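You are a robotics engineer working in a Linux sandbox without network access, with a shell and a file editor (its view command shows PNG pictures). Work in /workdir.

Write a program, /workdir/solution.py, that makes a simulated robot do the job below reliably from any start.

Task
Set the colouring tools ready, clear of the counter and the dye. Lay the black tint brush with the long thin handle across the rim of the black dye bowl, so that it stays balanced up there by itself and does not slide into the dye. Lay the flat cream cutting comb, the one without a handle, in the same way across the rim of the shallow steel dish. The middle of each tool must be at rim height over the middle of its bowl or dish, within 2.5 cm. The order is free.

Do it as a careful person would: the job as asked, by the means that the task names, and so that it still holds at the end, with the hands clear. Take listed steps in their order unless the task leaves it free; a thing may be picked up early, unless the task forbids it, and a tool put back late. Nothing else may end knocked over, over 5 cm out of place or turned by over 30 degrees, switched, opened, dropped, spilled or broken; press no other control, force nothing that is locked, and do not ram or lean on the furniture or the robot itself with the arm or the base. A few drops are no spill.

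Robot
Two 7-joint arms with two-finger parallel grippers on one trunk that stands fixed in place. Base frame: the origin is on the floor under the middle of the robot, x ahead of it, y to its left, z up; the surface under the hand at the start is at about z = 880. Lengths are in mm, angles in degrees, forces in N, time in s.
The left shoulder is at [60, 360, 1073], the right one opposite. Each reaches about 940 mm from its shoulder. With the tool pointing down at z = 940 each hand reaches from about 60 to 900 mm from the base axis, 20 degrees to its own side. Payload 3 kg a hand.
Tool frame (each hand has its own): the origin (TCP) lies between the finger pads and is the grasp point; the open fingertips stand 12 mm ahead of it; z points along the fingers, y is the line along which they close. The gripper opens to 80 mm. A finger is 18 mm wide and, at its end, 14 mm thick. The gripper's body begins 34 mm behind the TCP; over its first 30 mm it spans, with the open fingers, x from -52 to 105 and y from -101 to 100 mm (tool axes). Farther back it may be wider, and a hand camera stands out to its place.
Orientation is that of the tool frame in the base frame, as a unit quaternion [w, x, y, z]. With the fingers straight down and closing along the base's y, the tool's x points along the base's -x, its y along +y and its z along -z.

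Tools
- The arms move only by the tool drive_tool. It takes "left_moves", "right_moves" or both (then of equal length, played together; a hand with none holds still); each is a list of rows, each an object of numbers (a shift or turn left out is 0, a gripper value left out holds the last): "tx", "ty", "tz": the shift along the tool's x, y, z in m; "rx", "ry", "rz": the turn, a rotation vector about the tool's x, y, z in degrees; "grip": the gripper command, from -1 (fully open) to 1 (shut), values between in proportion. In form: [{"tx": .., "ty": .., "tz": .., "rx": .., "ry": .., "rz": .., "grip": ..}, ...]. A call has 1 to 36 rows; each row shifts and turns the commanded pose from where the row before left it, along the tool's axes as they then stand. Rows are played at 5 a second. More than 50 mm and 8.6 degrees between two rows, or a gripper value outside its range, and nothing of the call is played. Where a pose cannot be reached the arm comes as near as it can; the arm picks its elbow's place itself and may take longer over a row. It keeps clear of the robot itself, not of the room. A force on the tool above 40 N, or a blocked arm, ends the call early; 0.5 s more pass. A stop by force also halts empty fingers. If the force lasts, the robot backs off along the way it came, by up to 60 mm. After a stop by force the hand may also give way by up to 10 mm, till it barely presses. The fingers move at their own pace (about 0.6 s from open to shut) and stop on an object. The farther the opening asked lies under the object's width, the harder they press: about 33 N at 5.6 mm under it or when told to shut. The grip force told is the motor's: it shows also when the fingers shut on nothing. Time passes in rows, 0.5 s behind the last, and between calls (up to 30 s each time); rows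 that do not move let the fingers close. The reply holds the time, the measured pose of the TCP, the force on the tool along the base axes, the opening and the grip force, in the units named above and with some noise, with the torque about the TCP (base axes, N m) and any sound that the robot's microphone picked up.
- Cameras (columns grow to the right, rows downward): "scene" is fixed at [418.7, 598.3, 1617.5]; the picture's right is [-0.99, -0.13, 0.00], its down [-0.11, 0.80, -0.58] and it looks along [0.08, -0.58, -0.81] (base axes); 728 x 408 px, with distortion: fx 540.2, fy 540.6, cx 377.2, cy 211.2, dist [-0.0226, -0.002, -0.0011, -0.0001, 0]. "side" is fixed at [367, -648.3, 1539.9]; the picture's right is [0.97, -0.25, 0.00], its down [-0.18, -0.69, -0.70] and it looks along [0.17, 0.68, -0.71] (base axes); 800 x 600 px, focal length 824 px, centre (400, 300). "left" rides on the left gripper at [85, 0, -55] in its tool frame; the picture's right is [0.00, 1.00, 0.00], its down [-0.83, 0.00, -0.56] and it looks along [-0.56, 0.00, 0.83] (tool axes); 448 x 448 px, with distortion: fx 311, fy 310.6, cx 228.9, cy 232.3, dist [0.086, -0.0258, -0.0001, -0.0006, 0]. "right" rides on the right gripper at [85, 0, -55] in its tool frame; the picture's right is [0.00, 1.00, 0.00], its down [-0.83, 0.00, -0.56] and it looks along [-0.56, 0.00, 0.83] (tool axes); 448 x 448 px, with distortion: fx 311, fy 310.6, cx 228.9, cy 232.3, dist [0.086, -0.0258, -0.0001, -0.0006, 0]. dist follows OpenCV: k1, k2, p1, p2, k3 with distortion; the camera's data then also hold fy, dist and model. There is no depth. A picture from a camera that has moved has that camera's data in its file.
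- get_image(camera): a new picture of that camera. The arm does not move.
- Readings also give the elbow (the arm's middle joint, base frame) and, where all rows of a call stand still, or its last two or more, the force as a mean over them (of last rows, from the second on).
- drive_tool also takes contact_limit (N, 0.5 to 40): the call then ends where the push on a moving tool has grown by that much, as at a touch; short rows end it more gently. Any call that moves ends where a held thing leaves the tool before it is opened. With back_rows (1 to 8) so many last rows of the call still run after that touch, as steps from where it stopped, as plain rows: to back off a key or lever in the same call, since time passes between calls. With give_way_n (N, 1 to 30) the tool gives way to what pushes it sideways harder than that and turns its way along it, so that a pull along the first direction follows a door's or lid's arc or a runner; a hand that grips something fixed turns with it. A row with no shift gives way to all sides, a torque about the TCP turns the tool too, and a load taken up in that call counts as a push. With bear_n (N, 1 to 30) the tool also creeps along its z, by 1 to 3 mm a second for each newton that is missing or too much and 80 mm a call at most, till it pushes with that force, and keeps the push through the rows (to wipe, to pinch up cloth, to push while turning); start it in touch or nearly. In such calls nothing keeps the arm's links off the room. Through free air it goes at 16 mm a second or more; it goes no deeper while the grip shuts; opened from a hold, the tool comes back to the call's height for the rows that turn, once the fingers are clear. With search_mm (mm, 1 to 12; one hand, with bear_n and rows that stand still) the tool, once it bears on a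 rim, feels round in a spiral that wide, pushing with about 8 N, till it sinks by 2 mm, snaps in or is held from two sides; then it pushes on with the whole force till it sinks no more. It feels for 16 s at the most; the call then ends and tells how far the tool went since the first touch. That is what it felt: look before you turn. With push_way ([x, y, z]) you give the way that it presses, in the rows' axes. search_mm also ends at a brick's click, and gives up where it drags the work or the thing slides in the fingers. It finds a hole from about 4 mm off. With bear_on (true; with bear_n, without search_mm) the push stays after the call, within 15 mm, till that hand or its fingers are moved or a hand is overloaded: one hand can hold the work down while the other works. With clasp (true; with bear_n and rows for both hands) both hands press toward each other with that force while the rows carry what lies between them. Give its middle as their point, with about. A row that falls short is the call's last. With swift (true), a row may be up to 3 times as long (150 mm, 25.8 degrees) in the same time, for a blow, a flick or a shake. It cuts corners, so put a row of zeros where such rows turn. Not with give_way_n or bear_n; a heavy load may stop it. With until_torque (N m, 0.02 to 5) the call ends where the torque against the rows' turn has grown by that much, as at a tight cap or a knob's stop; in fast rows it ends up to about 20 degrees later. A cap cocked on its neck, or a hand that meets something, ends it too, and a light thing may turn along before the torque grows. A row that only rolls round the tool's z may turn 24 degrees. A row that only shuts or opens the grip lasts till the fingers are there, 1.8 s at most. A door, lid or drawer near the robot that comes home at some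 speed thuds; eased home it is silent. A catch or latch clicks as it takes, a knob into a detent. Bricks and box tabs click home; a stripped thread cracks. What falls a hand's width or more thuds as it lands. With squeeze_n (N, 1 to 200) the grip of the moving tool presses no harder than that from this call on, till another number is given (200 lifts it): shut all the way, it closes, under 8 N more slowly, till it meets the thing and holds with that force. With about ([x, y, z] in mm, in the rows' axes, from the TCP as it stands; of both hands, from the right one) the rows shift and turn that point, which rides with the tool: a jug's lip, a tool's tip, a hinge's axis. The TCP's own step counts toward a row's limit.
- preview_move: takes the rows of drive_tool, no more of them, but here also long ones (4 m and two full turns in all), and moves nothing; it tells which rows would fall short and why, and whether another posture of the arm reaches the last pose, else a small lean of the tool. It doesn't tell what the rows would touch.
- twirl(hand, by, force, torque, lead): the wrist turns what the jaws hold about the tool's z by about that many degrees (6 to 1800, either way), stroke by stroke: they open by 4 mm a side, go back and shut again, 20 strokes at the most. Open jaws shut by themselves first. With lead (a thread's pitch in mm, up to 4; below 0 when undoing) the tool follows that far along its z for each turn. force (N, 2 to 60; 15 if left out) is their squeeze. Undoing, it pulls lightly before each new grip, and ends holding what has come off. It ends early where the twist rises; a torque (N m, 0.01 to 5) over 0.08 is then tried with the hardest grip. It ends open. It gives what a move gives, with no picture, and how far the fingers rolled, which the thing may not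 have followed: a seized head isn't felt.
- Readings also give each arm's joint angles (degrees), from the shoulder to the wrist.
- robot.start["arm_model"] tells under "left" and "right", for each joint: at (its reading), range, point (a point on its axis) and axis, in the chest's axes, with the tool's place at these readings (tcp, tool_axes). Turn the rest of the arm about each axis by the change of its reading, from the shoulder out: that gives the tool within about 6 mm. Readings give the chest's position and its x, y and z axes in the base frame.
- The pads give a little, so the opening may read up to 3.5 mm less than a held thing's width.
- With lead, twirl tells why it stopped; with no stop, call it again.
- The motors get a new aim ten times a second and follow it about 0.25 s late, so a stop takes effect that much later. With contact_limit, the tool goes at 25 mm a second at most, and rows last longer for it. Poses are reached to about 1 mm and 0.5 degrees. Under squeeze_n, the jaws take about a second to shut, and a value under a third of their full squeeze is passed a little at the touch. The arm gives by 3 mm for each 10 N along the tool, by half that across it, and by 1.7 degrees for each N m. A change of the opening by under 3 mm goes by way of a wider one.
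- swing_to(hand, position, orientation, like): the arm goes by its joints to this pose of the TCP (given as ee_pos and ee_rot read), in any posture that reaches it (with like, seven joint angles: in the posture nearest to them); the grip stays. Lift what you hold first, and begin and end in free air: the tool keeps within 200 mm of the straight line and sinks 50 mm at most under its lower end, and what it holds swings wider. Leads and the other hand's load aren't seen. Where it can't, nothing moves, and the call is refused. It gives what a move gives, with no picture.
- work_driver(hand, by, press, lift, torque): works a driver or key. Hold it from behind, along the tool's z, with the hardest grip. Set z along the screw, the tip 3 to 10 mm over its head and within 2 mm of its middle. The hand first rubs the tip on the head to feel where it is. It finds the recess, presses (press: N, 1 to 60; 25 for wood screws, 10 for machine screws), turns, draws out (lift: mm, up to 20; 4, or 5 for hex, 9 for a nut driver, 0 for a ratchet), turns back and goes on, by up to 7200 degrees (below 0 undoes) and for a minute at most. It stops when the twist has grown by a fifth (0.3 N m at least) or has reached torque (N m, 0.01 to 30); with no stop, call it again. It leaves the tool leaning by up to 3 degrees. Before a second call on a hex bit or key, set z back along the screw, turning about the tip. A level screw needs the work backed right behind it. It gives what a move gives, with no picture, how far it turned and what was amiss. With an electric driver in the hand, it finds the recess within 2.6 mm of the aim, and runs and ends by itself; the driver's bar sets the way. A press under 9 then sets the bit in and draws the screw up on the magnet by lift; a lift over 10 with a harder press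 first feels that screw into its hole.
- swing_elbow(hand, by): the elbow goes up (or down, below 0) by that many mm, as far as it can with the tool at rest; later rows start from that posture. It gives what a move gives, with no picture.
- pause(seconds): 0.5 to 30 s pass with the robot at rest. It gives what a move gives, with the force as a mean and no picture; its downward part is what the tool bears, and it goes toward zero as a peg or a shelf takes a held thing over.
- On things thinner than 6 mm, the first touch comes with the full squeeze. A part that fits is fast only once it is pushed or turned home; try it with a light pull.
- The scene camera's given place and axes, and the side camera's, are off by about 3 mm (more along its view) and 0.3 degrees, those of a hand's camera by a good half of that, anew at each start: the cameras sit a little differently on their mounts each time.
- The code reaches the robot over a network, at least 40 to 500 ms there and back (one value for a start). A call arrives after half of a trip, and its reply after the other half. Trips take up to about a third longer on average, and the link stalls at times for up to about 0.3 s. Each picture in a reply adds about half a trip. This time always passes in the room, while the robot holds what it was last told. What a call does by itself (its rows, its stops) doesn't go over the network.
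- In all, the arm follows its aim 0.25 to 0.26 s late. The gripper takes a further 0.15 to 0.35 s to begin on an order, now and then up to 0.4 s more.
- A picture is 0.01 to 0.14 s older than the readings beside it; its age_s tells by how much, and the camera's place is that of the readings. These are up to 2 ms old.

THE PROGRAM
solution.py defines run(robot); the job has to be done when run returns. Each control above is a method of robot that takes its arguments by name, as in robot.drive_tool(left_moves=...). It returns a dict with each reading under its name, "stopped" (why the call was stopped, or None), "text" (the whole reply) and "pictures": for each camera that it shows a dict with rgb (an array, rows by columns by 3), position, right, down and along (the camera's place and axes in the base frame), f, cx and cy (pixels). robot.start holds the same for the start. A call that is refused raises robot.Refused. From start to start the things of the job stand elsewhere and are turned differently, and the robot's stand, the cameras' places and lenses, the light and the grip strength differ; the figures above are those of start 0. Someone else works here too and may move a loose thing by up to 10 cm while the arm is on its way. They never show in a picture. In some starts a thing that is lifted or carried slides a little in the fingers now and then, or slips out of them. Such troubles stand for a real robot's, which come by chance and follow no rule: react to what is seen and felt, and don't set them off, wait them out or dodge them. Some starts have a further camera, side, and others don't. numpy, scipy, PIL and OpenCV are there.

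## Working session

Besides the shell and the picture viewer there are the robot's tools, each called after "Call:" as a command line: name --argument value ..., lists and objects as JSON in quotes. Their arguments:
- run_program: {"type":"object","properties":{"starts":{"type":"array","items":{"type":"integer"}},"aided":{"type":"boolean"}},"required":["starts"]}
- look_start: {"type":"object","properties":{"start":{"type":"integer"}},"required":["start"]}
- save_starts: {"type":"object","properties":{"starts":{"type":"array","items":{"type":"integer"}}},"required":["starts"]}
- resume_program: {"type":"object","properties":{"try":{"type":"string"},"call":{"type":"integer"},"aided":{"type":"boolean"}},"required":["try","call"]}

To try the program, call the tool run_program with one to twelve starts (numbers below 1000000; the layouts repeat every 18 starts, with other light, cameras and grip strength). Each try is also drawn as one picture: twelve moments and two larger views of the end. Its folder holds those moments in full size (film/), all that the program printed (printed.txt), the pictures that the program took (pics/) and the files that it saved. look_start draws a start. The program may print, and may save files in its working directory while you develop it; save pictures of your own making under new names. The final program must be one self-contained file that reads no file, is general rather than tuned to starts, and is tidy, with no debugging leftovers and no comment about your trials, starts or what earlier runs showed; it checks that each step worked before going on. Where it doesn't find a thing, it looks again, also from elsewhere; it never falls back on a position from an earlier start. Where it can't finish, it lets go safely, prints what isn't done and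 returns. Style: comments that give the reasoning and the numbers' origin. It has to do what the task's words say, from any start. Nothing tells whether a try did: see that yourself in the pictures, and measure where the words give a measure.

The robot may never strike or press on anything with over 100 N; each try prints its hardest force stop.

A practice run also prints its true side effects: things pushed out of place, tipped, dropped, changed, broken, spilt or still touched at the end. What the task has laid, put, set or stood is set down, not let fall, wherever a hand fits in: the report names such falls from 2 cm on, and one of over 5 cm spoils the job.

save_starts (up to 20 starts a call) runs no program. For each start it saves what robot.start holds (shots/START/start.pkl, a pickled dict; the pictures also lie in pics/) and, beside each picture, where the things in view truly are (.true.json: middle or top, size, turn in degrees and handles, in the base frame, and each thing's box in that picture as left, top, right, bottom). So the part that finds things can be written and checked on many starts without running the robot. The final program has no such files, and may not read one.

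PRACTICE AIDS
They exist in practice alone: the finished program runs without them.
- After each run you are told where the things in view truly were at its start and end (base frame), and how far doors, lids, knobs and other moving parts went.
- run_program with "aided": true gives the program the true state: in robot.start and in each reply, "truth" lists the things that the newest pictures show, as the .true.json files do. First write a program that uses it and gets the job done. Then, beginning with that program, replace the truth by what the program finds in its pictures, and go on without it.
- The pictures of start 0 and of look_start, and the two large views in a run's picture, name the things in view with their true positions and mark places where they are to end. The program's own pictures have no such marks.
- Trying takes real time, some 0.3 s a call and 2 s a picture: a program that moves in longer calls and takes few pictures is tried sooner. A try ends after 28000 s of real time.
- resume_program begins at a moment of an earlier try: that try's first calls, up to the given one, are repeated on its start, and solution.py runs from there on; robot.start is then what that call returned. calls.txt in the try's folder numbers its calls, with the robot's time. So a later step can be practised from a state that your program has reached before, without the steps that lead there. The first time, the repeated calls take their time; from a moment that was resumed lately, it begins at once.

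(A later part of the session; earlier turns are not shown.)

Call:
run_program --starts '[100,101,102,103,104,105,106,107,108,109,110,111]' --aided false

```text
start 100: the program ran to its end; ended at 770 s after 478 calls; force stops 0; side effects: none; picture: runs/016_start100/film.png
truly, at the start (base frame, mm): tint brush middle [600.0, -230.0, 884.0], turned -90.0 degrees; tint bowl middle [730.0, -180.0, 908.0], turned -90.0 degrees; cutting comb middle [534.0, 197.0, 882.0], turned -78.0 degrees; coin dish middle [716.0, -29.0, 895.0], turned 170.0 degrees; pomade lid middle [779.0, 235.0, 1071.0], turned -90.0 degrees; pomade tin middle [779.0, 235.0, 1057.0], turned -90.0 degrees; tin lid middle [785.0, 244.0, 1037.0], turned -122.0 degrees; alum stick middle [808.0, 288.0, 1056.0], turned -90.0 degrees; lid middle [765.0, 154.0, 1004.0], turned -124.0 degrees; lid middle [778.0, 386.0, 1010.0], turned -119.0 degrees; milk powder tin middle [785.0, 244.0, 959.0], turned -122.0 degrees; lotion bottle middle [765.0, 154.0, 944.0], turned -124.0 degrees; handled comb middle [867.0, 293.0, 987.0], turned -30.0 degrees; power strip switch middle [479.0, -317.0, 849.0], turned to 14.0 degrees (shut -14.0, open 14.0); clipper oil bottle middle [778.0, 386.0, 949.0], turned -119.0 degrees; handled comb middle [890.0, 314.0, 1003.0], turned -33.0 degrees
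truly, at the end (base frame, mm): tint brush middle [729.0, -182.0, 940.0], turned -89.0 degrees; tint bowl middle [730.0, -180.0, 908.0], turned -90.0 degrees; cutting comb middle [717.0, -30.0, 913.0], turned -36.0 degrees; coin dish middle [716.0, -29.0, 895.0], turned 170.0 degrees; black hair clipper middle [600.0, 482.0, 900.0], turned -170.0 degrees; black hair clipper taper lever middle [631.0, 464.0, 907.0], turned to -0.0 degrees (shut 0.0, open 50.0); power adapter middle [459.0, -414.0, 848.0], turned -90.0 degrees; lamp plug middle [463.0, -468.0, 850.0], turned -90.0 degrees; pomade lid middle [779.0, 235.0, 1071.0], turned -90.0 degrees; power strip switch middle [479.0, -317.0, 849.0], turned to 14.0 degrees (shut -14.0, open 14.0); phone charger middle [456.0, -357.0, 838.0], turned -90.0 degrees; pomade tin middle [779.0, 235.0, 1057.0], turned -90.0 degrees; tin lid middle [785.0, 244.0, 1037.0], turned -122.0 degrees; clipper oil bottle middle [778.0, 386.0, 949.0], turned -119.0 degrees; lid middle [765.0, 154.0, 1004.0], turned -124.0 degrees; milk powder tin middle [785.0, 244.0, 959.0], turned -122.0 degrees
truly, parts that move: power strip switch turns from -14 (shut) to 14 (open) degrees: 14 at the start, 14 to 14 on the way, 14 at the end; black hair clipper taper lever turns from 0 (shut) to 50 (open) degrees: -0 at the start, -0 to -0 on the way, -0 at the end; black hair clipper switch slides from 0 (shut) to 9 (open) mm: -0 at the start, -0 to -0 on the way, -0 at the end; orange hair clip jaw turns from 0 (shut) to 30 (open) degrees: -0 at the start, -0 to -0 on the way, -0 at the end; shallow plywood drawer slides from 0 (shut) to 260 (open) mm: 0 at the start, 0 to 0 on the way, 0 at the end; hair spray can button slides from 0 (shut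) to 3 (open) mm: -0 at the start, -0 to -0 on the way, -0 at the end
The cutting comb is not laid yet: the left arm was stopped: stopped in row 9 (left hand): the held thing left the tool; the commanded pose is now the measured one.
The tint brush is not laid yet: the right arm was stopped: stopped in row 10 (right hand): the held thing left the tool; the commanded pose is now the measured one.
The tint brush is not laid yet: the right arm was stopped: stopped in row 9 (right hand): the held thing left the tool; the commanded pose is now the measured one.

start 101: the program ran to its end; ended at 336 s after 184 calls; force stops 0; side effects: none; picture: runs/016_start101/film.png
truly, at the start (base frame, mm): tint brush middle [600.0, -230.0, 884.0], turned -90.0 degrees; tint bowl middle [730.0, -180.0, 908.0], turned -90.0 degrees; cutting comb middle [566.0, 276.0, 882.0], turned -78.0 degrees; coin dish middle [802.0, -20.0, 895.0], turned 121.0 degrees; pomade lid middle [779.0, 235.0, 1071.0], turned -90.0 degrees; lid middle [765.0, 154.0, 1004.0], turned -124.0 degrees; pomade tin middle [779.0, 235.0, 1057.0], turned -90.0 degrees; tin lid middle [785.0, 244.0, 1037.0], turned -122.0 degrees; alum stick middle [808.0, 288.0, 1056.0], turned -90.0 degrees; lotion bottle middle [765.0, 154.0, 944.0], turned -124.0 degrees; orange hair clip jaw middle [589.0, 52.0, 892.0], turned to -0.0 degrees (shut 0.0, open 30.0); milk powder tin middle [785.0, 244.0, 959.0], turned -122.0 degrees; power strip switch middle [479.0, -317.0, 849.0], turned to 14.0 degrees (shut -14.0, open 14.0); hair spray can button middle [882.0, 117.0, 1149.0], slid to -0.0 (shut 0.0, open 3.0); hair clip middle [590.0, 50.0, 881.0], turned -65.0 degrees; phone charger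 middle [456.0, -357.0, 838.0], turned -90.0 degrees
truly, at the end (base frame, mm): tint brush middle [729.0, -181.0, 940.0], turned -90.0 degrees; tint bowl middle [730.0, -180.0, 908.0], turned -90.0 degrees; cutting comb middle [806.0, -19.0, 913.0], turned -149.0 degrees; coin dish middle [802.0, -20.0, 895.0], turned 121.0 degrees; black hair clipper middle [600.0, 482.0, 900.0], turned -170.0 degrees; black hair clipper taper lever middle [631.0, 464.0, 907.0], turned to -0.0 degrees (shut 0.0, open 50.0); lid middle [778.0, 386.0, 1010.0], turned -119.0 degrees; power adapter middle [458.0, -414.0, 848.0], turned -90.0 degrees; lamp plug middle [463.0, -468.0, 850.0], turned -90.0 degrees; pomade lid middle [779.0, 235.0, 1071.0], turned -90.0 degrees; power strip switch middle [479.0, -317.0, 849.0], turned to 14.0 degrees (shut -14.0, open 14.0); phone charger middle [456.0, -357.0, 838.0], turned -90.0 degrees; pomade tin middle [779.0, 235.0, 1057.0], turned -90.0 degrees; alum stick middle [808.0, 288.0, 1056.0], turned -90.0 degrees; tin lid middle [785.0, 244.0, 1037.0], turned -122.0 degrees; clipper oil bottle middle [778.0, 386.0, 949.0], turned -119.0 degrees
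truly, parts that move: orange hair clip jaw turns from 0 (shut) to 30 (open) degrees: -0 at the start, -0 to -0 on the way, -0 at the end; power strip switch turns from -14 (shut) to 14 (open) degrees: 14 at the start, 14 to 14 on the way, 14 at the end; hair spray can button slides from 0 (shut) to 3 (open) mm: -0 at the start, -0 to -0 on the way, -0 at the end; black hair clipper taper lever turns from 0 (shut) to 50 (open) degrees: -0 at the start, -0 to -0 on the way, -0 at the end; black hair clipper switch slides from 0 (shut) to 9 (open) mm: -0 at the start, -0 to -0 on the way, -0 at the end; shallow plywood drawer slides from 0 (shut) to 260 (open) mm: 0 at the start, 0 to 0 on the way, 0 at the end
The cutting comb is not laid yet: a finger came down on something.

start 102: the program ran to its end; ended at 242 s after 143 calls; force stops 0; side effects: none; picture: runs/016_start102/film.png
truly, at the start (base frame, mm): tint brush middle [600.0, -280.0, 884.0], turned -90.0 degrees; tint bowl middle [730.0, -230.0, 908.0], turned -90.0 degrees; cutting comb middle [604.0, 164.0, 882.0], turned -78.0 degrees; coin dish middle [733.0, -48.0, 895.0], turned 56.0 degrees; pomade lid middle [779.0, 185.0, 1071.0], turned -90.0 degrees; pomade tin middle [779.0, 185.0, 1057.0], turned -90.0 degrees; tin lid middle [785.0, 194.0, 1037.0], turned -122.0 degrees; lid middle [765.0, 104.0, 1004.0], turned -124.0 degrees; alum stick middle [808.0, 238.0, 1056.0], turned -90.0 degrees; hair spray can button middle [882.0, 68.0, 1149.0], slid to -0.0 (shut 0.0, open 3.0); power strip switch middle [479.0, -367.0, 849.0], turned to 14.0 degrees (shut -14.0, open 14.0); lotion bottle middle [765.0, 104.0, 944.0], turned -124.0 degrees; milk powder tin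 middle [785.0, 194.0, 959.0], turned -122.0 degrees; lid middle [778.0, 336.0, 1010.0], turned -119.0 degrees; phone charger middle [456.0, -407.0, 838.0], turned -90.0 degrees; handled comb middle [867.0, 243.0, 987.0], turned -30.0 degrees
truly, at the end (base frame, mm): tint brush middle [726.0, -231.0, 940.0], turned -91.0 degrees; tint bowl middle [730.0, -230.0, 908.0], turned -90.0 degrees; cutting comb middle [733.0, -47.0, 913.0], turned -14.0 degrees; coin dish middle [733.0, -48.0, 895.0], turned 56.0 degrees; black hair clipper middle [600.0, 432.0, 900.0], turned -170.0 degrees; black hair clipper taper lever middle [631.0, 414.0, 907.0], turned to -0.0 degrees (shut 0.0, open 50.0); power strip switch middle [479.0, -367.0, 849.0], turned to 14.0 degrees (shut -14.0, open 14.0); lid middle [778.0, 336.0, 1010.0], turned -119.0 degrees; power adapter middle [459.0, -464.0, 848.0], turned -90.0 degrees; phone charger middle [456.0, -407.0, 838.0], turned -90.0 degrees; lamp plug middle [463.0, -518.0, 850.0], turned -90.0 degrees; pomade lid middle [779.0, 185.0, 1071.0], turned -90.0 degrees; alum stick middle [808.0, 238.0, 1056.0], turned -90.0 degrees; pomade tin middle [779.0, 185.0, 1057.0], turned -90.0 degrees; tin lid middle [785.0, 194.0, 1037.0], turned -122.0 degrees; clipper oil bottle middle [778.0, 336.0, 949.0], turned -119.0 degrees
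truly, parts that move: hair spray can button slides from 0 (shut) to 3 (open) mm: -0 at the start, -0 to -0 on the way, -0 at the end; power strip switch turns from -14 (shut) to 14 (open) degrees: 14 at the start, 14 to 14 on the way, 14 at the end; black hair clipper taper lever turns from 0 (shut) to 50 (open) degrees: -0 at the start, -0 to -0 on the way, -0 at the end; orange hair clip jaw turns from 0 (shut) to 30 (open) degrees: -0 at the start, -0 to -0 on the way, -0 at the end; black hair clipper switch slides from 0 (shut) to 9 (open) mm: -0 at the start, -0 to -0 on the way, -0 at the end; shallow plywood drawer slides from 0 (shut) to 260 (open) mm: 0 at the start, 0 to 0 on the way, 0 at the end

start 103: the program ran to its end; ended at 356 s after 190 calls; force stops 0; side effects: none; picture: runs/016_start103/film.png
truly, at the start (base frame, mm): tint brush middle [550.0, -280.0, 884.0], turned -90.0 degrees; tint bowl middle [680.0, -230.0, 908.0], turned -90.0 degrees; cutting comb middle [593.0, 195.0, 882.0], turned -78.0 degrees; coin dish middle [644.0, -19.0, 895.0], turned 87.0 degrees; pomade lid middle [729.0, 185.0, 1071.0], turned -90.0 degrees; lid middle [715.0, 104.0, 1004.0], turned -124.0 degrees; pomade tin middle [729.0, 185.0, 1057.0], turned -90.0 degrees; tin lid middle [735.0, 194.0, 1037.0], turned -122.0 degrees; alum stick middle [758.0, 238.0, 1056.0], turned -90.0 degrees; hair spray can button middle [832.0, 67.0, 1149.0], slid to -0.0 (shut 0.0, open 3.0); power strip switch middle [429.0, -367.0, 849.0], turned to 14.0 degrees (shut -14.0, open 14.0); lotion bottle middle [715.0, 104.0, 944.0], turned -124.0 degrees; orange hair clip jaw middle [539.0, 2.0, 892.0], turned to -0.0 degrees (shut 0.0,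 open 30.0); hair clip middle [540.0, 0.0, 881.0], turned -65.0 degrees; phone charger middle [406.0, -407.0, 838.0], turned -90.0 degrees; milk powder tin middle [735.0, 194.0, 959.0], turned -122.0 degrees
truly, at the end (base frame, mm): tint brush middle [678.0, -227.0, 940.0], turned -89.0 degrees; tint bowl middle [680.0, -230.0, 908.0], turned -90.0 degrees; cutting comb middle [645.0, -20.0, 913.0], turned 20.0 degrees; coin dish middle [644.0, -19.0, 895.0], turned 87.0 degrees; black hair clipper switch middle [540.0, 488.0, 920.0], slid to 0.0 (shut 0.0, open 9.0); black hair clipper taper lever middle [580.0, 417.0, 907.0], turned to -0.0 degrees (shut 0.0, open 50.0); black hair clipper middle [549.0, 436.0, 900.0], turned -171.0 degrees; lid middle [728.0, 336.0, 1010.0], turned -119.0 degrees; alum stick middle [758.0, 238.0, 1056.0], turned -90.0 degrees; pomade lid middle [729.0, 185.0, 1071.0], turned -90.0 degrees; pomade tin middle [729.0, 185.0, 1057.0], turned -90.0 degrees; power strip switch middle [429.0, -367.0, 849.0], turned to 14.0 degrees (shut -14.0, open 14.0); tin lid middle [735.0, 194.0, 1037.0], turned -122.0 degrees; clipper oil bottle middle [728.0, 336.0, 949.0], turned -119.0 degrees; power adapter middle [408.0, -464.0, 848.0], turned -90.0 degrees; phone charger middle [406.0, -407.0, 838.0], turned -90.0 degrees
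truly, parts that move: hair spray can button slides from 0 (shut) to 3 (open) mm: -0 at the start, -0 to -0 on the way, -0 at the end; power strip switch turns from -14 (shut) to 14 (open) degrees: 14 at the start, 14 to 14 on the way, 14 at the end; orange hair clip jaw turns from 0 (shut) to 30 (open) degrees: -0 at the start, -0 to -0 on the way, -0 at the end; black hair clipper switch slides from 0 (shut) to 9 (open) mm: -0 at the start, -0 to -0 on the way, 0 at the end; black hair clipper taper lever turns from 0 (shut) to 50 (open) degrees: -0 at the start, -0 to -0 on the way, -0 at the end; shallow plywood drawer slides from 0 (shut) to 260 (open) mm: 0 at the start, 0 to 0 on the way, 0 at the end
The cutting comb is not laid yet: a finger came down on something.

start 104: the program ran to its end; ended at 324 s after 181 calls; force stops 0; side effects: none; picture: runs/016_start104/film.png
truly, at the start (base frame, mm): tint brush middle [650.0, -180.0, 884.0], turned -90.0 degrees; tint bowl middle [780.0, -130.0, 908.0], turned -90.0 degrees; cutting comb middle [620.0, 326.0, 882.0], turned -78.0 degrees; coin dish middle [775.0, 87.0, 895.0], turned 164.0 degrees; orange hair clip jaw middle [639.0, 102.0, 892.0], turned to -0.0 degrees (shut 0.0, open 30.0); hair clip middle [640.0, 100.0, 881.0], turned -65.0 degrees; phone charger middle [506.0, -307.0, 838.0], turned -90.0 degrees; pomade lid middle [829.0, 285.0, 1071.0], turned -90.0 degrees; lid middle [815.0, 204.0, 1004.0], turned -124.0 degrees; power adapter middle [508.0, -364.0, 848.0], turned -90.0 degrees; pomade tin middle [829.0, 285.0, 1057.0], turned -90.0 degrees; tin lid middle [835.0, 294.0, 1037.0], turned -122.0 degrees; lamp plug middle [513.0, -418.0, 850.0],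 turned -90.0 degrees; lotion bottle middle [815.0, 204.0, 944.0], turned -124.0 degrees; alum stick middle [858.0, 338.0, 1056.0], turned -90.0 degrees; milk powder tin middle [835.0, 294.0, 959.0], turned -122.0 degrees
truly, at the end (base frame, mm): tint brush middle [779.0, -129.0, 940.0], turned -90.0 degrees; tint bowl middle [780.0, -130.0, 908.0], turned -90.0 degrees; cutting comb middle [770.0, 87.0, 913.0], turned -166.0 degrees; coin dish middle [775.0, 87.0, 895.0], turned 164.0 degrees; lamp plug middle [513.0, -418.0, 850.0], turned -90.0 degrees; power adapter middle [508.0, -364.0, 848.0], turned -90.0 degrees; black hair clipper middle [650.0, 532.0, 900.0], turned -170.0 degrees; black hair clipper switch middle [641.0, 584.0, 920.0], slid to -0.0 (shut 0.0, open 9.0); black hair clipper taper lever middle [681.0, 514.0, 907.0], turned to -0.0 degrees (shut 0.0, open 50.0); phone charger middle [506.0, -307.0, 838.0], turned -90.0 degrees; power strip switch middle [529.0, -267.0, 849.0], turned to 14.0 degrees (shut -14.0, open 14.0); pomade lid middle [829.0, 285.0, 1071.0], turned -90.0 degrees; pomade tin middle [829.0, 285.0, 1057.0], turned -90.0 degrees; lid middle [828.0, 436.0, 1010.0], turned -119.0 degrees; tin lid middle [835.0, 294.0, 1037.0], turned -122.0 degrees; alum stick middle [858.0, 338.0, 1056.0], turned -90.0 degrees
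truly, parts that move: orange hair clip jaw turns from 0 (shut) to 30 (open) degrees: -0 at the start, -0 to -0 on the way, -0 at the end; black hair clipper switch slides from 0 (shut) to 9 (open) mm: -0 at the start, -0 to -0 on the way, -0 at the end; black hair clipper taper lever turns from 0 (shut) to 50 (open) degrees: -0 at the start, -0 to -0 on the way, -0 at the end; hair spray can button slides from 0 (shut) to 3 (open) mm: -0 at the start, -0 to -0 on the way, -0 at the end; power strip switch turns from -14 (shut) to 14 (open) degrees: 14 at the start, 14 to 14 on the way, 14 at the end; shallow plywood drawer slides from 0 (shut) to 260 (open) mm: 0 at the start, 0 to 0 on the way, 0 at the end
The cutting comb is not laid yet: a finger came down on something.

start 105: the program ran to its end; ended at 455 s after 225 calls; force stops 0; side effects: none; picture: runs/016_start105/film.png
truly, at the start (base frame, mm): tint brush middle [600.0, -230.0, 884.0], turned -90.0 degrees; tint bowl middle [730.0, -180.0, 908.0], turned -90.0 degrees; cutting comb middle [624.0, 261.0, 882.0], turned -78.0 degrees; coin dish middle [677.0, 38.0, 895.0], turned -92.0 degrees; pomade lid middle [779.0, 235.0, 1071.0], turned -90.0 degrees; pomade tin middle [779.0, 235.0, 1057.0], turned -90.0 degrees; tin lid middle [785.0, 244.0, 1037.0], turned -122.0 degrees; lid middle [765.0, 154.0, 1004.0], turned -124.0 degrees; alum stick middle [808.0, 288.0, 1056.0], turned -90.0 degrees; hair spray can button middle [882.0, 118.0, 1149.0], slid to -0.0 (shut 0.0, open 3.0); lotion bottle middle [765.0, 154.0, 944.0], turned -124.0 degrees; milk powder tin middle [785.0, 244.0, 959.0], turned -122.0 degrees; lid middle [778.0, 386.0, 1010.0], turned -119.0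 degrees; hair spray can middle [882.0, 118.0, 1010.0], turned -123.0 degrees; handled comb middle [867.0, 293.0, 987.0], turned -30.0 degrees; power strip switch middle [479.0, -317.0, 849.0], turned to 14.0 degrees (shut -14.0, open 14.0)
truly, at the end (base frame, mm): tint brush middle [727.0, -179.0, 940.0], turned -90.0 degrees; tint bowl middle [730.0, -180.0, 908.0], turned -90.0 degrees; cutting comb middle [676.0, 33.0, 913.0], turned -80.0 degrees; coin dish middle [677.0, 38.0, 895.0], turned -92.0 degrees; black hair clipper middle [600.0, 482.0, 900.0], turned -170.0 degrees; black hair clipper taper lever middle [631.0, 464.0, 907.0], turned to -0.0 degrees (shut 0.0, open 50.0); lid middle [778.0, 386.0, 1010.0], turned -119.0 degrees; power adapter middle [459.0, -414.0, 848.0], turned -90.0 degrees; lamp plug middle [463.0, -468.0, 850.0], turned -90.0 degrees; pomade lid middle [779.0, 235.0, 1071.0], turned -90.0 degrees; power strip switch middle [479.0, -317.0, 849.0], turned to 14.0 degrees (shut -14.0, open 14.0); phone charger middle [456.0, -357.0, 838.0], turned -90.0 degrees; pomade tin middle [779.0, 235.0, 1057.0], turned -90.0 degrees; alum stick middle [808.0, 288.0, 1056.0], turned -90.0 degrees; tin lid middle [785.0, 244.0, 1037.0], turned -122.0 degrees; clipper oil bottle middle [778.0, 386.0, 949.0], turned -119.0 degrees
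truly, parts that move: hair spray can button slides from 0 (shut) to 3 (open) mm: -0 at the start, -0 to -0 on the way, -0 at the end; power strip switch turns from -14 (shut) to 14 (open) degrees: 14 at the start, 14 to 14 on the way, 14 at the end; black hair clipper taper lever turns from 0 (shut) to 50 (open) degrees: -0 at the start, -0 to -0 on the way, -0 at the end; orange hair clip jaw turns from 0 (shut) to 30 (open) degrees: -0 at the start, -0 to -0 on the way, -0 at the end; black hair clipper switch slides from 0 (shut) to 9 (open) mm: -0 at the start, -0 to -0 on the way, -0 at the end; shallow plywood drawer slides from 0 (shut) to 260 (open) mm: 0 at the start, 0 to 0 on the way, 0 at the end
The cutting comb is not laid yet: it has been moved.

start 106: the program ran to its end; ended at 495 s after 280 calls; force stops 0; side effects: none; picture: runs/016_start106/film.png
truly, at the start (base frame, mm): tint brush middle [650.0, -280.0, 884.0], turned -90.0 degrees; tint bowl middle [780.0, -230.0, 908.0], turned -90.0 degrees; cutting comb middle [677.0, 188.0, 882.0], turned -78.0 degrees; coin dish middle [811.0, -3.0, 895.0], turned 179.0 degrees; pomade lid middle [829.0, 185.0, 1071.0], turned -90.0 degrees; pomade tin middle [829.0, 185.0, 1057.0], turned -90.0 degrees; tin lid middle [835.0, 194.0, 1037.0], turned -122.0 degrees; lid middle [815.0, 104.0, 1004.0], turned -124.0 degrees; alum stick middle [858.0, 238.0, 1056.0], turned -90.0 degrees; lotion bottle middle [815.0, 104.0, 944.0], turned -124.0 degrees; milk powder tin middle [835.0, 194.0, 959.0], turned -122.0 degrees; power strip switch middle [529.0, -367.0, 849.0], turned to 14.0 degrees (shut -14.0, open 14.0); lid middle [828.0, 336.0, 1010.0], turned -119.0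 degrees; orange hair clip jaw middle [639.0, 2.0, 892.0], turned to -0.0 degrees (shut 0.0, open 30.0); phone charger middle [506.0, -407.0, 838.0], turned -90.0 degrees; hair clip middle [640.0, 0.0, 881.0], turned -65.0 degrees
truly, at the end (base frame, mm): tint brush middle [781.0, -233.0, 940.0], turned -90.0 degrees; tint bowl middle [780.0, -230.0, 908.0], turned -90.0 degrees; cutting comb middle [806.0, -4.0, 913.0], turned -176.0 degrees; coin dish middle [811.0, -3.0, 895.0], turned 179.0 degrees; black hair clipper switch middle [640.0, 484.0, 920.0], slid to -0.0 (shut 0.0, open 9.0); black hair clipper middle [650.0, 432.0, 900.0], turned -170.0 degrees; power strip switch middle [529.0, -367.0, 849.0], turned to 14.0 degrees (shut -14.0, open 14.0); black hair clipper taper lever middle [681.0, 414.0, 907.0], turned to -0.0 degrees (shut 0.0, open 50.0); power adapter middle [509.0, -464.0, 848.0], turned -90.0 degrees; phone charger middle [506.0, -407.0, 838.0], turned -90.0 degrees; lamp plug middle [513.0, -518.0, 850.0], turned -90.0 degrees; lid middle [828.0, 336.0, 1010.0], turned -119.0 degrees; pomade lid middle [829.0, 185.0, 1071.0], turned -90.0 degrees; alum stick middle [858.0, 238.0, 1056.0], turned -90.0 degrees; pomade tin middle [829.0, 185.0, 1057.0], turned -90.0 degrees; tin lid middle [835.0, 194.0, 1037.0], turned -122.0 degrees
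truly, parts that move: power strip switch turns from -14 (shut) to 14 (open) degrees: 14 at the start, 14 to 14 on the way, 14 at the end; orange hair clip jaw turns from 0 (shut) to 30 (open) degrees: -0 at the start, -0 to -0 on the way, -0 at the end; hair spray can button slides from 0 (shut) to 3 (open) mm: -0 at the start, -0 to -0 on the way, -0 at the end; black hair clipper switch slides from 0 (shut) to 9 (open) mm: -0 at the start, -0 to -0 on the way, -0 at the end; black hair clipper taper lever turns from 0 (shut) to 50 (open) degrees: -0 at the start, -0 to -0 on the way, -0 at the end; shallow plywood drawer slides from 0 (shut) to 260 (open) mm: 0 at the start, 0 to 0 on the way, 0 at the end
The cutting comb is not laid yet: a finger came down on something.
The cutting comb is not laid yet: the left arm was stopped: stopped in row 1 (left hand): the held thing left the tool; the commanded pose is now the measured one.

start 107: the program ran to its end; ended at 503 s after 284 calls; force stops 0; side effects: none; picture: runs/016_start107/film.png
truly, at the start (base frame, mm): tint brush middle [650.0, -230.0, 884.0], turned -90.0 degrees; tint bowl middle [780.0, -180.0, 908.0], turned -90.0 degrees; cutting comb middle [652.0, 271.0, 882.0], turned -78.0 degrees; coin dish middle [848.0, -14.0, 895.0], turned 7.0 degrees; pomade lid middle [829.0, 235.0, 1071.0], turned -90.0 degrees; pomade tin middle [829.0, 235.0, 1057.0], turned -90.0 degrees; lid middle [815.0, 154.0, 1004.0], turned -124.0 degrees; tin lid middle [835.0, 244.0, 1037.0], turned -122.0 degrees; alum stick middle [858.0, 288.0, 1056.0], turned -90.0 degrees; lotion bottle middle [815.0, 154.0, 944.0], turned -124.0 degrees; orange hair clip jaw middle [639.0, 52.0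, 892.0], turned to -0.0 degrees (shut 0.0, open 30.0); power strip switch middle [529.0, -317.0, 849.0], turned to 14.0 degrees (shut -14.0, open 14.0); hair clip middle [640.0, 50.0, 881.0], turned -65.0 degrees; milk powder tin middle [835.0, 244.0, 959.0], turned -122.0 degrees; lid middle [828.0, 386.0, 1010.0], turned -119.0 degrees; phone charger middle [506.0, -357.0, 838.0], turned -90.0 degrees
truly, at the end (base frame, mm): tint brush middle [779.0, -181.0, 940.0], turned -91.0 degrees; tint bowl middle [780.0, -180.0, 908.0], turned -90.0 degrees; cutting comb middle [845.0, -14.0, 913.0], turned -155.0 degrees; coin dish middle [848.0, -13.0, 895.0], turned 6.0 degrees; power adapter middle [508.0, -414.0, 848.0], turned -90.0 degrees; black hair clipper middle [650.0, 482.0, 900.0], turned -170.0 degrees; lamp plug middle [513.0, -468.0, 850.0], turned -90.0 degrees; black hair clipper taper lever middle [681.0, 464.0, 907.0], turned to -0.0 degrees (shut 0.0, open 50.0); power strip switch middle [529.0, -317.0, 849.0], turned to 14.0 degrees (shut -14.0, open 14.0); phone charger middle [506.0, -357.0, 838.0], turned -90.0 degrees; lid middle [828.0, 386.0, 1010.0], turned -119.0 degrees; pomade lid middle [829.0, 235.0, 1071.0], turned -90.0 degrees; pomade tin middle [829.0, 235.0, 1057.0], turned -90.0 degrees; alum stick middle [858.0, 288.0, 1056.0], turned -90.0 degrees; tin lid middle [835.0, 244.0, 1037.0], turned -122.0 degrees; clipper oil bottle middle [828.0, 386.0, 949.0], turned -119.0 degrees
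truly, parts that move: orange hair clip jaw turns from 0 (shut) to 30 (open) degrees: -0 at the start, -0 to -0 on the way, -0 at the end; power strip switch turns from -14 (shut) to 14 (open) degrees: 14 at the start, 14 to 14 on the way, 14 at the end; hair spray can button slides from 0 (shut) to 3 (open) mm: -0 at the start, -0 to -0 on the way, -0 at the end; black hair clipper taper lever turns from 0 (shut) to 50 (open) degrees: -0 at the start, -0 to -0 on the way, -0 at the end; black hair clipper switch slides from 0 (shut) to 9 (open) mm: -0 at the start, -0 to -0 on the way, -0 at the end; shallow plywood drawer slides from 0 (shut) to 260 (open) mm: 0 at the start, 0 to 0 on the way, 0 at the end
The cutting comb is not laid yet: it has been moved.
The cutting comb is not laid yet: the right arm was stopped: stopped in row 10 (right hand): the held thing left the tool; the commanded pose is now the measured one.

start 108: the program ran to its end; ended at 262 s after 145 calls; force stops 0; side effects: none; picture: runs/016_start108/film.png
truly, at the start (base frame, mm): tint brush middle [550.0, -230.0, 884.0], turned -90.0 degrees; tint bowl middle [680.0, -180.0, 908.0], turned -90.0 degrees; cutting comb middle [530.0, 256.0, 882.0], turned -78.0 degrees; coin dish middle [694.0, 4.0, 895.0], turned -93.0 degrees; pomade lid middle [729.0, 235.0, 1071.0], turned -90.0 degrees; pomade tin middle [729.0, 235.0, 1057.0], turned -90.0 degrees; lid middle [715.0, 154.0, 1004.0], turned -124.0 degrees; tin lid middle [735.0, 244.0, 1037.0], turned -122.0 degrees; alum stick middle [758.0, 288.0, 1056.0], turned -90.0 degrees; hair spray can button middle [832.0, 117.0, 1149.0], slid to -0.0 (shut 0.0, open 3.0); lotion bottle middle [715.0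, 154.0, 944.0], turned -124.0 degrees; milk powder tin middle [735.0, 244.0, 959.0], turned -122.0 degrees; lid middle [728.0, 386.0, 1010.0], turned -119.0 degrees; orange hair clip jaw middle [539.0, 52.0, 892.0], turned to -0.0 degrees (shut 0.0, open 30.0); hair spray can middle [832.0, 117.0, 1010.0], turned -123.0 degrees; power strip switch middle [429.0, -317.0, 849.0], turned to 14.0 degrees (shut -14.0, open 14.0)
truly, at the end (base frame, mm): tint brush middle [680.0, -181.0, 940.0], turned -88.0 degrees; tint bowl middle [680.0, -180.0, 908.0], turned -90.0 degrees; cutting comb middle [695.0, 1.0, 913.0], turned -65.0 degrees; coin dish middle [694.0, 4.0, 895.0], turned -93.0 degrees; lid middle [728.0, 386.0, 1010.0], turned -119.0 degrees; black hair clipper switch middle [540.0, 534.0, 920.0], slid to -0.0 (shut 0.0, open 9.0); black hair clipper taper lever middle [581.0, 464.0, 907.0], turned to -0.0 degrees (shut 0.0, open 50.0); black hair clipper middle [550.0, 482.0, 900.0], turned -170.0 degrees; pomade lid middle [729.0, 235.0, 1071.0], turned -90.0 degrees; alum stick middle [758.0, 288.0, 1056.0], turned -90.0 degrees; pomade tin middle [729.0, 235.0, 1057.0], turned -90.0 degrees; tin lid middle [735.0, 244.0, 1037.0], turned -122.0 degrees; power adapter middle [408.0, -414.0, 848.0], turned -90.0 degrees; clipper oil bottle middle [728.0, 386.0, 949.0], turned -119.0 degrees; lamp plug middle [413.0, -468.0, 850.0], turned -90.0 degrees; power strip switch middle [429.0, -317.0, 849.0], turned to 14.0 degrees (shut -14.0, open 14.0)
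truly, parts that move: hair spray can button slides from 0 (shut) to 3 (open) mm: -0 at the start, -0 to -0 on the way, -0 at the end; orange hair clip jaw turns from 0 (shut) to 30 (open) degrees: -0 at the start, -0 to -0 on the way, -0 at the end; power strip switch turns from -14 (shut) to 14 (open) degrees: 14 at the start, 14 to 14 on the way, 14 at the end; black hair clipper switch slides from 0 (shut) to 9 (open) mm: -0 at the start, -0 to -0 on the way, -0 at the end; black hair clipper taper lever turns from 0 (shut) to 50 (open) degrees: -0 at the start, -0 to -0 on the way, -0 at the end; shallow plywood drawer slides from 0 (shut) to 260 (open) mm: 0 at the start, 0 to 0 on the way, 0 at the end

start 109: the program ran to its end; ended at 341 s after 194 calls; force stops 0; side effects: none; picture: runs/016_start109/film.png
truly, at the start (base frame, mm): tint brush middle [600.0, -230.0, 884.0], turned -90.0 degrees; tint bowl middle [730.0, -180.0, 908.0], turned -90.0 degrees; cutting comb middle [599.0, 193.0, 882.0], turned -78.0 degrees; coin dish middle [803.0, -17.0, 895.0], turned -93.0 degrees; orange hair clip jaw middle [589.0, 52.0, 892.0], turned to -0.0 degrees (shut 0.0, open 30.0); hair clip middle [590.0, 50.0, 881.0], turned -65.0 degrees; lid middle [765.0, 154.0, 1004.0], turned -124.0 degrees; pomade lid middle [779.0, 235.0, 1071.0], turned -90.0 degrees; pomade tin middle [779.0, 235.0, 1057.0], turned -90.0 degrees; tin lid middle [785.0, 244.0, 1037.0], turned -122.0 degrees; lotion bottle middle [765.0, 154.0, 944.0], turned -124.0 degrees; power strip switch middle [479.0, -317.0, 849.0], turned to 14.0 degrees (shut -14.0, open 14.0); alum stick middle [808.0, 288.0, 1056.0], turned -90.0 degrees; milk powder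 tin middle [785.0, 244.0, 959.0], turned -122.0 degrees; phone charger middle [456.0, -357.0, 838.0], turned -90.0 degrees; power adapter middle [458.0, -414.0, 848.0], turned -90.0 degrees
truly, at the end (base frame, mm): tint brush middle [730.0, -183.0, 940.0], turned -90.0 degrees; tint bowl middle [730.0, -180.0, 908.0], turned -90.0 degrees; cutting comb middle [806.0, -19.0, 913.0], turned 30.0 degrees; coin dish middle [803.0, -17.0, 895.0], turned -92.0 degrees; black hair clipper switch middle [590.0, 534.0, 920.0], slid to -0.0 (shut 0.0, open 9.0); black hair clipper middle [600.0, 482.0, 900.0], turned -170.0 degrees; black hair clipper taper lever middle [631.0, 464.0, 907.0], turned to -0.0 degrees (shut 0.0, open 50.0); lid middle [778.0, 386.0, 1010.0], turned -119.0 degrees; power adapter middle [458.0, -414.0, 848.0], turned -90.0 degrees; lamp plug middle [463.0, -468.0, 850.0], turned -90.0 degrees; pomade lid middle [779.0, 235.0, 1071.0], turned -90.0 degrees; power strip switch middle [479.0, -317.0, 849.0], turned to 14.0 degrees (shut -14.0, open 14.0); phone charger middle [456.0, -357.0, 838.0], turned -90.0 degrees; pomade tin middle [779.0, 235.0, 1057.0], turned -90.0 degrees; alum stick middle [808.0, 288.0, 1056.0], turned -90.0 degrees; tin lid middle [785.0, 244.0, 1037.0], turned -122.0 degrees
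truly, parts that move: orange hair clip jaw turns from 0 (shut) to 30 (open) degrees: -0 at the start, -0 to -0 on the way, -0 at the end; power strip switch turns from -14 (shut) to 14 (open) degrees: 14 at the start, 14 to 14 on the way, 14 at the end; black hair clipper switch slides from 0 (shut) to 9 (open) mm: -0 at the start, -0 to -0 on the way, -0 at the end; black hair clipper taper lever turns from 0 (shut) to 50 (open) degrees: -0 at the start, -0 to -0 on the way, -0 at the end; hair spray can button slides from 0 (shut) to 3 (open) mm: -0 at the start, -0 to -0 on the way, -0 at the end
The cutting comb is not laid yet: it has been moved.

start 110: the program ran to its end; ended at 358 s after 180 calls; force stops 0; side effects: none; picture: runs/016_start110/film.png
truly, at the start (base frame, mm): tint brush middle [550.0, -230.0, 884.0], turned -90.0 degrees; tint bowl middle [680.0, -180.0, 908.0], turned -90.0 degrees; cutting comb middle [566.0, 235.0, 882.0], turned -78.0 degrees; coin dish middle [766.0, -12.0, 895.0], turned 1.0 degrees; pomade lid middle [729.0, 235.0, 1071.0], turned -90.0 degrees; pomade tin middle [729.0, 235.0, 1057.0], turned -90.0 degrees; tin lid middle [735.0, 244.0, 1037.0], turned -122.0 degrees; lid middle [715.0, 154.0, 1004.0], turned -124.0 degrees; alum stick middle [758.0, 288.0, 1056.0], turned -90.0 degrees; lotion bottle middle [715.0, 154.0, 944.0], turned -124.0 degrees; orange hair clip jaw middle [539.0, 52.0, 892.0], turned to -0.0 degrees (shut 0.0, open 30.0); milk powder tin middle [735.0, 244.0, 959.0], turned -122.0 degrees; hair clip middle [540.0, 50.0, 881.0], turned -65.0 degrees; lid middle [728.0, 386.0, 1010.0], turned -119.0 degrees; clipper oil bottle middle [728.0, 386.0, 949.0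], turned -119.0 degrees; black hair clipper taper lever middle [581.0, 464.0, 907.0], turned to -0.0 degrees (shut 0.0, open 50.0)
truly, at the end (base frame, mm): tint brush middle [678.0, -179.0, 940.0], turned -90.0 degrees; tint bowl middle [680.0, -180.0, 908.0], turned -90.0 degrees; cutting comb middle [764.0, -13.0, 913.0], turned -150.0 degrees; coin dish middle [766.0, -12.0, 895.0], turned 0.0 degrees; lid middle [728.0, 386.0, 1010.0], turned -119.0 degrees; black hair clipper switch middle [540.0, 534.0, 920.0], slid to -0.0 (shut 0.0, open 9.0); black hair clipper taper lever middle [581.0, 464.0, 907.0], turned to -0.0 degrees (shut 0.0, open 50.0); black hair clipper middle [550.0, 482.0, 900.0], turned -170.0 degrees; pomade lid middle [729.0, 235.0, 1071.0], turned -90.0 degrees; alum stick middle [758.0, 288.0, 1056.0], turned -90.0 degrees; pomade tin middle [729.0, 235.0, 1057.0], turned -90.0 degrees; tin lid middle [735.0, 244.0, 1037.0], turned -122.0 degrees; power adapter middle [409.0, -414.0, 848.0], turned -90.0 degrees; clipper oil bottle middle [728.0, 386.0, 949.0], turned -119.0 degrees; lamp plug middle [413.0, -468.0, 850.0], turned -90.0 degrees; power strip switch middle [429.0, -317.0, 849.0], turned to 14.0 degrees (shut -14.0, open 14.0)
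truly, parts that move: orange hair clip jaw turns from 0 (shut) to 30 (open) degrees: -0 at the start, -0 to -0 on the way, -0 at the end; black hair clipper taper lever turns from 0 (shut) to 50 (open) degrees: -0 at the start, -0 to -0 on the way, -0 at the end; hair spray can button slides from 0 (shut) to 3 (open) mm: -0 at the start, -0 to -0 on the way, -0 at the end; black hair clipper switch slides from 0 (shut) to 9 (open) mm: -0 at the start, -0 to -0 on the way, -0 at the end; power strip switch turns from -14 (shut) to 14 (open) degrees: 14 at the start, 14 to 14 on the way, 14 at the end
The cutting comb is not laid yet: it has been moved.

start 111: the program ran to its end; ended at 450 s after 242 calls; force stops 0; side effects: none; picture: runs/016_start111/film.png
truly, at the start (base frame, mm): tint brush middle [550.0, -180.0, 884.0], turned -90.0 degrees; tint bowl middle [680.0, -130.0, 908.0], turned -90.0 degrees; cutting comb middle [588.0, 283.0, 882.0], turned -78.0 degrees; coin dish middle [761.0, 36.0, 895.0], turned -11.0 degrees; pomade lid middle [729.0, 285.0, 1071.0], turned -90.0 degrees; pomade tin middle [729.0, 285.0, 1057.0], turned -90.0 degrees; lid middle [715.0, 204.0, 1004.0], turned -124.0 degrees; tin lid middle [735.0, 294.0, 1037.0], turned -122.0 degrees; alum stick middle [758.0, 338.0, 1056.0], turned -90.0 degrees; lotion bottle middle [715.0, 204.0, 944.0], turned -124.0 degrees; milk powder tin middle [735.0, 294.0, 959.0], turned -122.0 degrees; orange hair clip jaw middle [539.0, 102.0, 892.0], turned to -0.0 degrees (shut 0.0, open 30.0); hair clip middle [540.0, 100.0, 881.0], turned -65.0 degrees; lid middle [728.0, 436.0, 1010.0], turned -119.0 degrees; hair spray can button middle [832.0, 168.0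, 1149.0], slid to -0.0 (shut 0.0, open 3.0); power strip switch middle [429.0, -267.0, 849.0], turned to 14.0 degrees (shut -14.0, open 14.0)
truly, at the end (base frame, mm): tint brush middle [680.0, -128.0, 940.0], turned -90.0 degrees; tint bowl middle [680.0, -130.0, 908.0], turned -90.0 degrees; cutting comb middle [763.0, 36.0, 913.0], turned 25.0 degrees; coin dish middle [761.0, 37.0, 895.0], turned -13.0 degrees; pomade lid middle [729.0, 285.0, 1071.0], turned -90.0 degrees; pomade tin middle [729.0, 285.0, 1057.0], turned -90.0 degrees; lid middle [728.0, 436.0, 1010.0], turned -119.0 degrees; alum stick middle [758.0, 338.0, 1056.0], turned -90.0 degrees; tin lid middle [735.0, 294.0, 1037.0], turned -122.0 degrees; black hair clipper taper lever middle [581.0, 514.0, 907.0], turned to -0.0 degrees (shut 0.0, open 50.0); black hair clipper middle [550.0, 532.0, 900.0], turned -170.0 degrees; black hair clipper switch middle [540.0, 584.0, 920.0], slid to -0.0 (shut 0.0, open 9.0); lamp plug middle [413.0, -418.0, 850.0], turned -90.0 degrees; lid middle [715.0, 204.0, 1004.0], turned -124.0 degrees; power adapter middle [409.0, -364.0, 848.0], turned -90.0 degrees; clipper oil bottle middle [728.0, 436.0, 949.0], turned -119.0 degrees
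truly, parts that move: orange hair clip jaw turns from 0 (shut) to 30 (open) degrees: -0 at the start, -0 to -0 on the way, -0 at the end; hair spray can button slides from 0 (shut) to 3 (open) mm: -0 at the start, -0 to -0 on the way, -0 at the end; power strip switch turns from -14 (shut) to 14 (open) degrees: 14 at the start, 14 to 14 on the way, 14 at the end; black hair clipper taper lever turns from 0 (shut) to 50 (open) degrees: -0 at the start, -0 to -0 on the way, -0 at the end; black hair clipper switch slides from 0 (shut) to 9 (open) mm: -0 at the start, -0 to -0 on the way, -0 at the end; shallow plywood drawer slides from 0 (shut) to 260 (open) mm: 0 at the start, 0 to 0 on the way, 0 at the end
The tint brush is not laid yet: the right arm was stopped: stopped in row 13 (right hand): the held thing left the tool; the commanded pose is now the measured one.
```

```bash
cd /workdir; for s in 103 101 104 106; do echo "== $s"; grep -E "cutting comb \[|^PLAN|^PRINT|FITS comb" runs/016_start$s/log.txt | cut -c1-170 | head -8; grep -B4 "came down" runs/016_start$s/log.txt | cut -c1-150 | head -4; done; grep -h "survey failed\|fell short\|refused" runs/016_*/log.txt | head
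```

```text
== 103
     cutting comb [593. 195. 880.] h 102 p 0 score 0.81  
PLAN 1.4s ('left', (75, 0), 'tilt', 10, 10, ([593., 195., 880., 102.]), 39, ([ 645.,  -20.,  911., -160.]))
PRINT The cutting comb is not laid yet: a finger came down on something.
     cutting comb [560. 259. 880.] h 102 p 0 score 0.58  
PLAN 0.9s ('left', (30, 180), 'tilt', 0, 0, ([560., 259., 880., -78.]), 23, ([645., -20., 911.,  20.]))
FITS comb True 0.0
     cutting comb [644. -20. 911.] h 20 p 0 score 0.72  
PLAN 0.5s ('right', (60, 180), 'tilt', 0, 0, ([ 552., -281.,  880.,   90.]), 9, ([ 680., -229.,  936.,   90.]))
   #41 t83.1 left n1 [576.4, 270.1, 897.4] F [0.8, 0.9, -0.5] w 52.9 0.2  
   #42 t84.0 left n1 [576.8, 270.0, 899.5] F [0.4, -0.4, 0.5] w 52.9 0.0  
   #43 t85.0 left n1 [576.9, 269.9, 899.3] F [-0.1, 0.3, -0.3] w 52.9 0.2  
   #44 t86.8 left n6 [576.5, 270.7, 964.1] F [0.7, -0.3, 0.1] w 52.9 0.2  
== 101
     cutting comb [564. 274. 880.] h 102 p 0 score 0.63  
PLAN 2.3s ('right', (-45, 0), 'tilt', -10, -10, ([564., 274., 880., 102.]), 26, ([802., -23., 911.,  30.]))
PRINT The cutting comb is not laid yet: a finger came down on something.
     cutting comb [597. 197. 880.] h 101 p 0 score 0.77  
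PLAN 2.7s ('right', (-45, 0), 'tilt', -10, -10, ([597., 197., 880., 101.]), 22, ([801., -23., 911.,  30.]))
FITS comb True 0.0
     cutting comb [803. -22. 911.] h 31 p 0 score 0.64  
PLAN 0.5s ('right', (60, 180), 'tilt', 0, 0, ([ 600., -232.,  880.,   89.]), 9, ([ 729., -183.,  936.,   90.]))
   #39 t76.6 right n34 [573.6, 228.4, 897.7] F [0.3, 0.0, 1.0] w 53.0 0.0 stopped in row 25 (right hand): TOUCH 
   #40 t77.4 right n1 [573.5, 228.4, 897.7] F [-0.1, 0.0, 0.7] w 53.0 0.1  
   #41 t78.2 right n1 [573.4, 228.8, 898.6] F [0.2, 0.4, 0.4] w 53.0 0.0  
   #42 t80.0 right n6 [573.5, 228.1, 963.5] F [0.2, -0.2, 0.7] w 53.0 0.1  
== 104
     cutting comb [615. 329. 880.] h 102 p 0 score 0.60  
PLAN 1.1s ('left', (-15, 180), 'tilt', 0, 0, ([615., 329., 880., -78.]), 22, ([ 773.,   88.,  911., -165.]))
PRINT The cutting comb is not laid yet: a finger came down on something.
     cutting comb [605. 277. 880.] h 102 p 0 score 0.59  
PLAN 1.6s ('left', (-30, 180), 'tilt', 0, 0, ([605., 277., 880., -78.]), 19, ([ 773.,   89.,  911., -165.]))
FITS comb True 0.0
     cutting comb [767.  89. 911.] h 14 p 0 score 0.79  
PLAN 0.5s ('right', (60, 180), 'tilt', 0, 0, ([ 649., -178.,  880.,   90.]), 9, ([ 778., -129.,  936.,   90.]))
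   #39 t67.5 left n1 [618.1, 315.4, 896.2] F [0.6, -0.3, -1.1] w 52.9 0.1  
   #40 t68.3 left n1 [618.1, 315.4, 896.2] F [-0.6, -0.2, -0.2] w 52.9 0.0  
   #41 t69.1 left n1 [618.3, 315.5, 897.3] F [-0.1, 0.2, 0.5] w 52.9 0.0  
   #42 t70.9 left n6 [618.1, 315.7, 962.8] F [-0.4, 0.0, -0.1] w 52.9 0.0  
== 106
     cutting comb [675. 188. 880.] h 102 p 0 score 0.66  
PLAN 1.4s ('left', (75, 0), 'tilt', 10, 10, ([675., 188., 880., 102.]), 41, ([ 810.,   -3.,  911., -185.]))
PRINT The cutting comb is not laid yet: a finger came down on something.
     cutting comb [622. 228. 880.] h 103 p 0 score 0.73  
PLAN 3.1s ('left', (-75, 180), 'tilt', 10, 10, ([622., 228., 880., -77.]), 25, ([ 810.,   -3.,  911., -185.]))
FITS comb True 0.0
PRINT The cutting comb is not laid yet: the left arm was stopped: stopped in row 1 (left hand): the held thing left the tool; the commanded pose is now the measured one.
     cutting comb [621. 225. 880.] h 103 p 0 score 0.76  
   #38 t80.2 left n34 [658.3, 265.2, 897.7] F [-0.5, 0.1, -0.8] w 52.9 0.1 stopped in row 23 (left hand): TOUCH 
   #39 t81.0 left n1 [658.3, 265.2, 897.7] F [0.2, -0.1, 1.1] w 52.9 0.0  
   #40 t81.7 left n1 [658.4, 265.2, 898.7] F [-0.2, -0.1, -0.4] w 52.9 0.1  
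   #41 t83.5 left n6 [658.1, 265.8, 964.0] F [-0.3, 0.7, 0.3] w 52.9 0.0  
```

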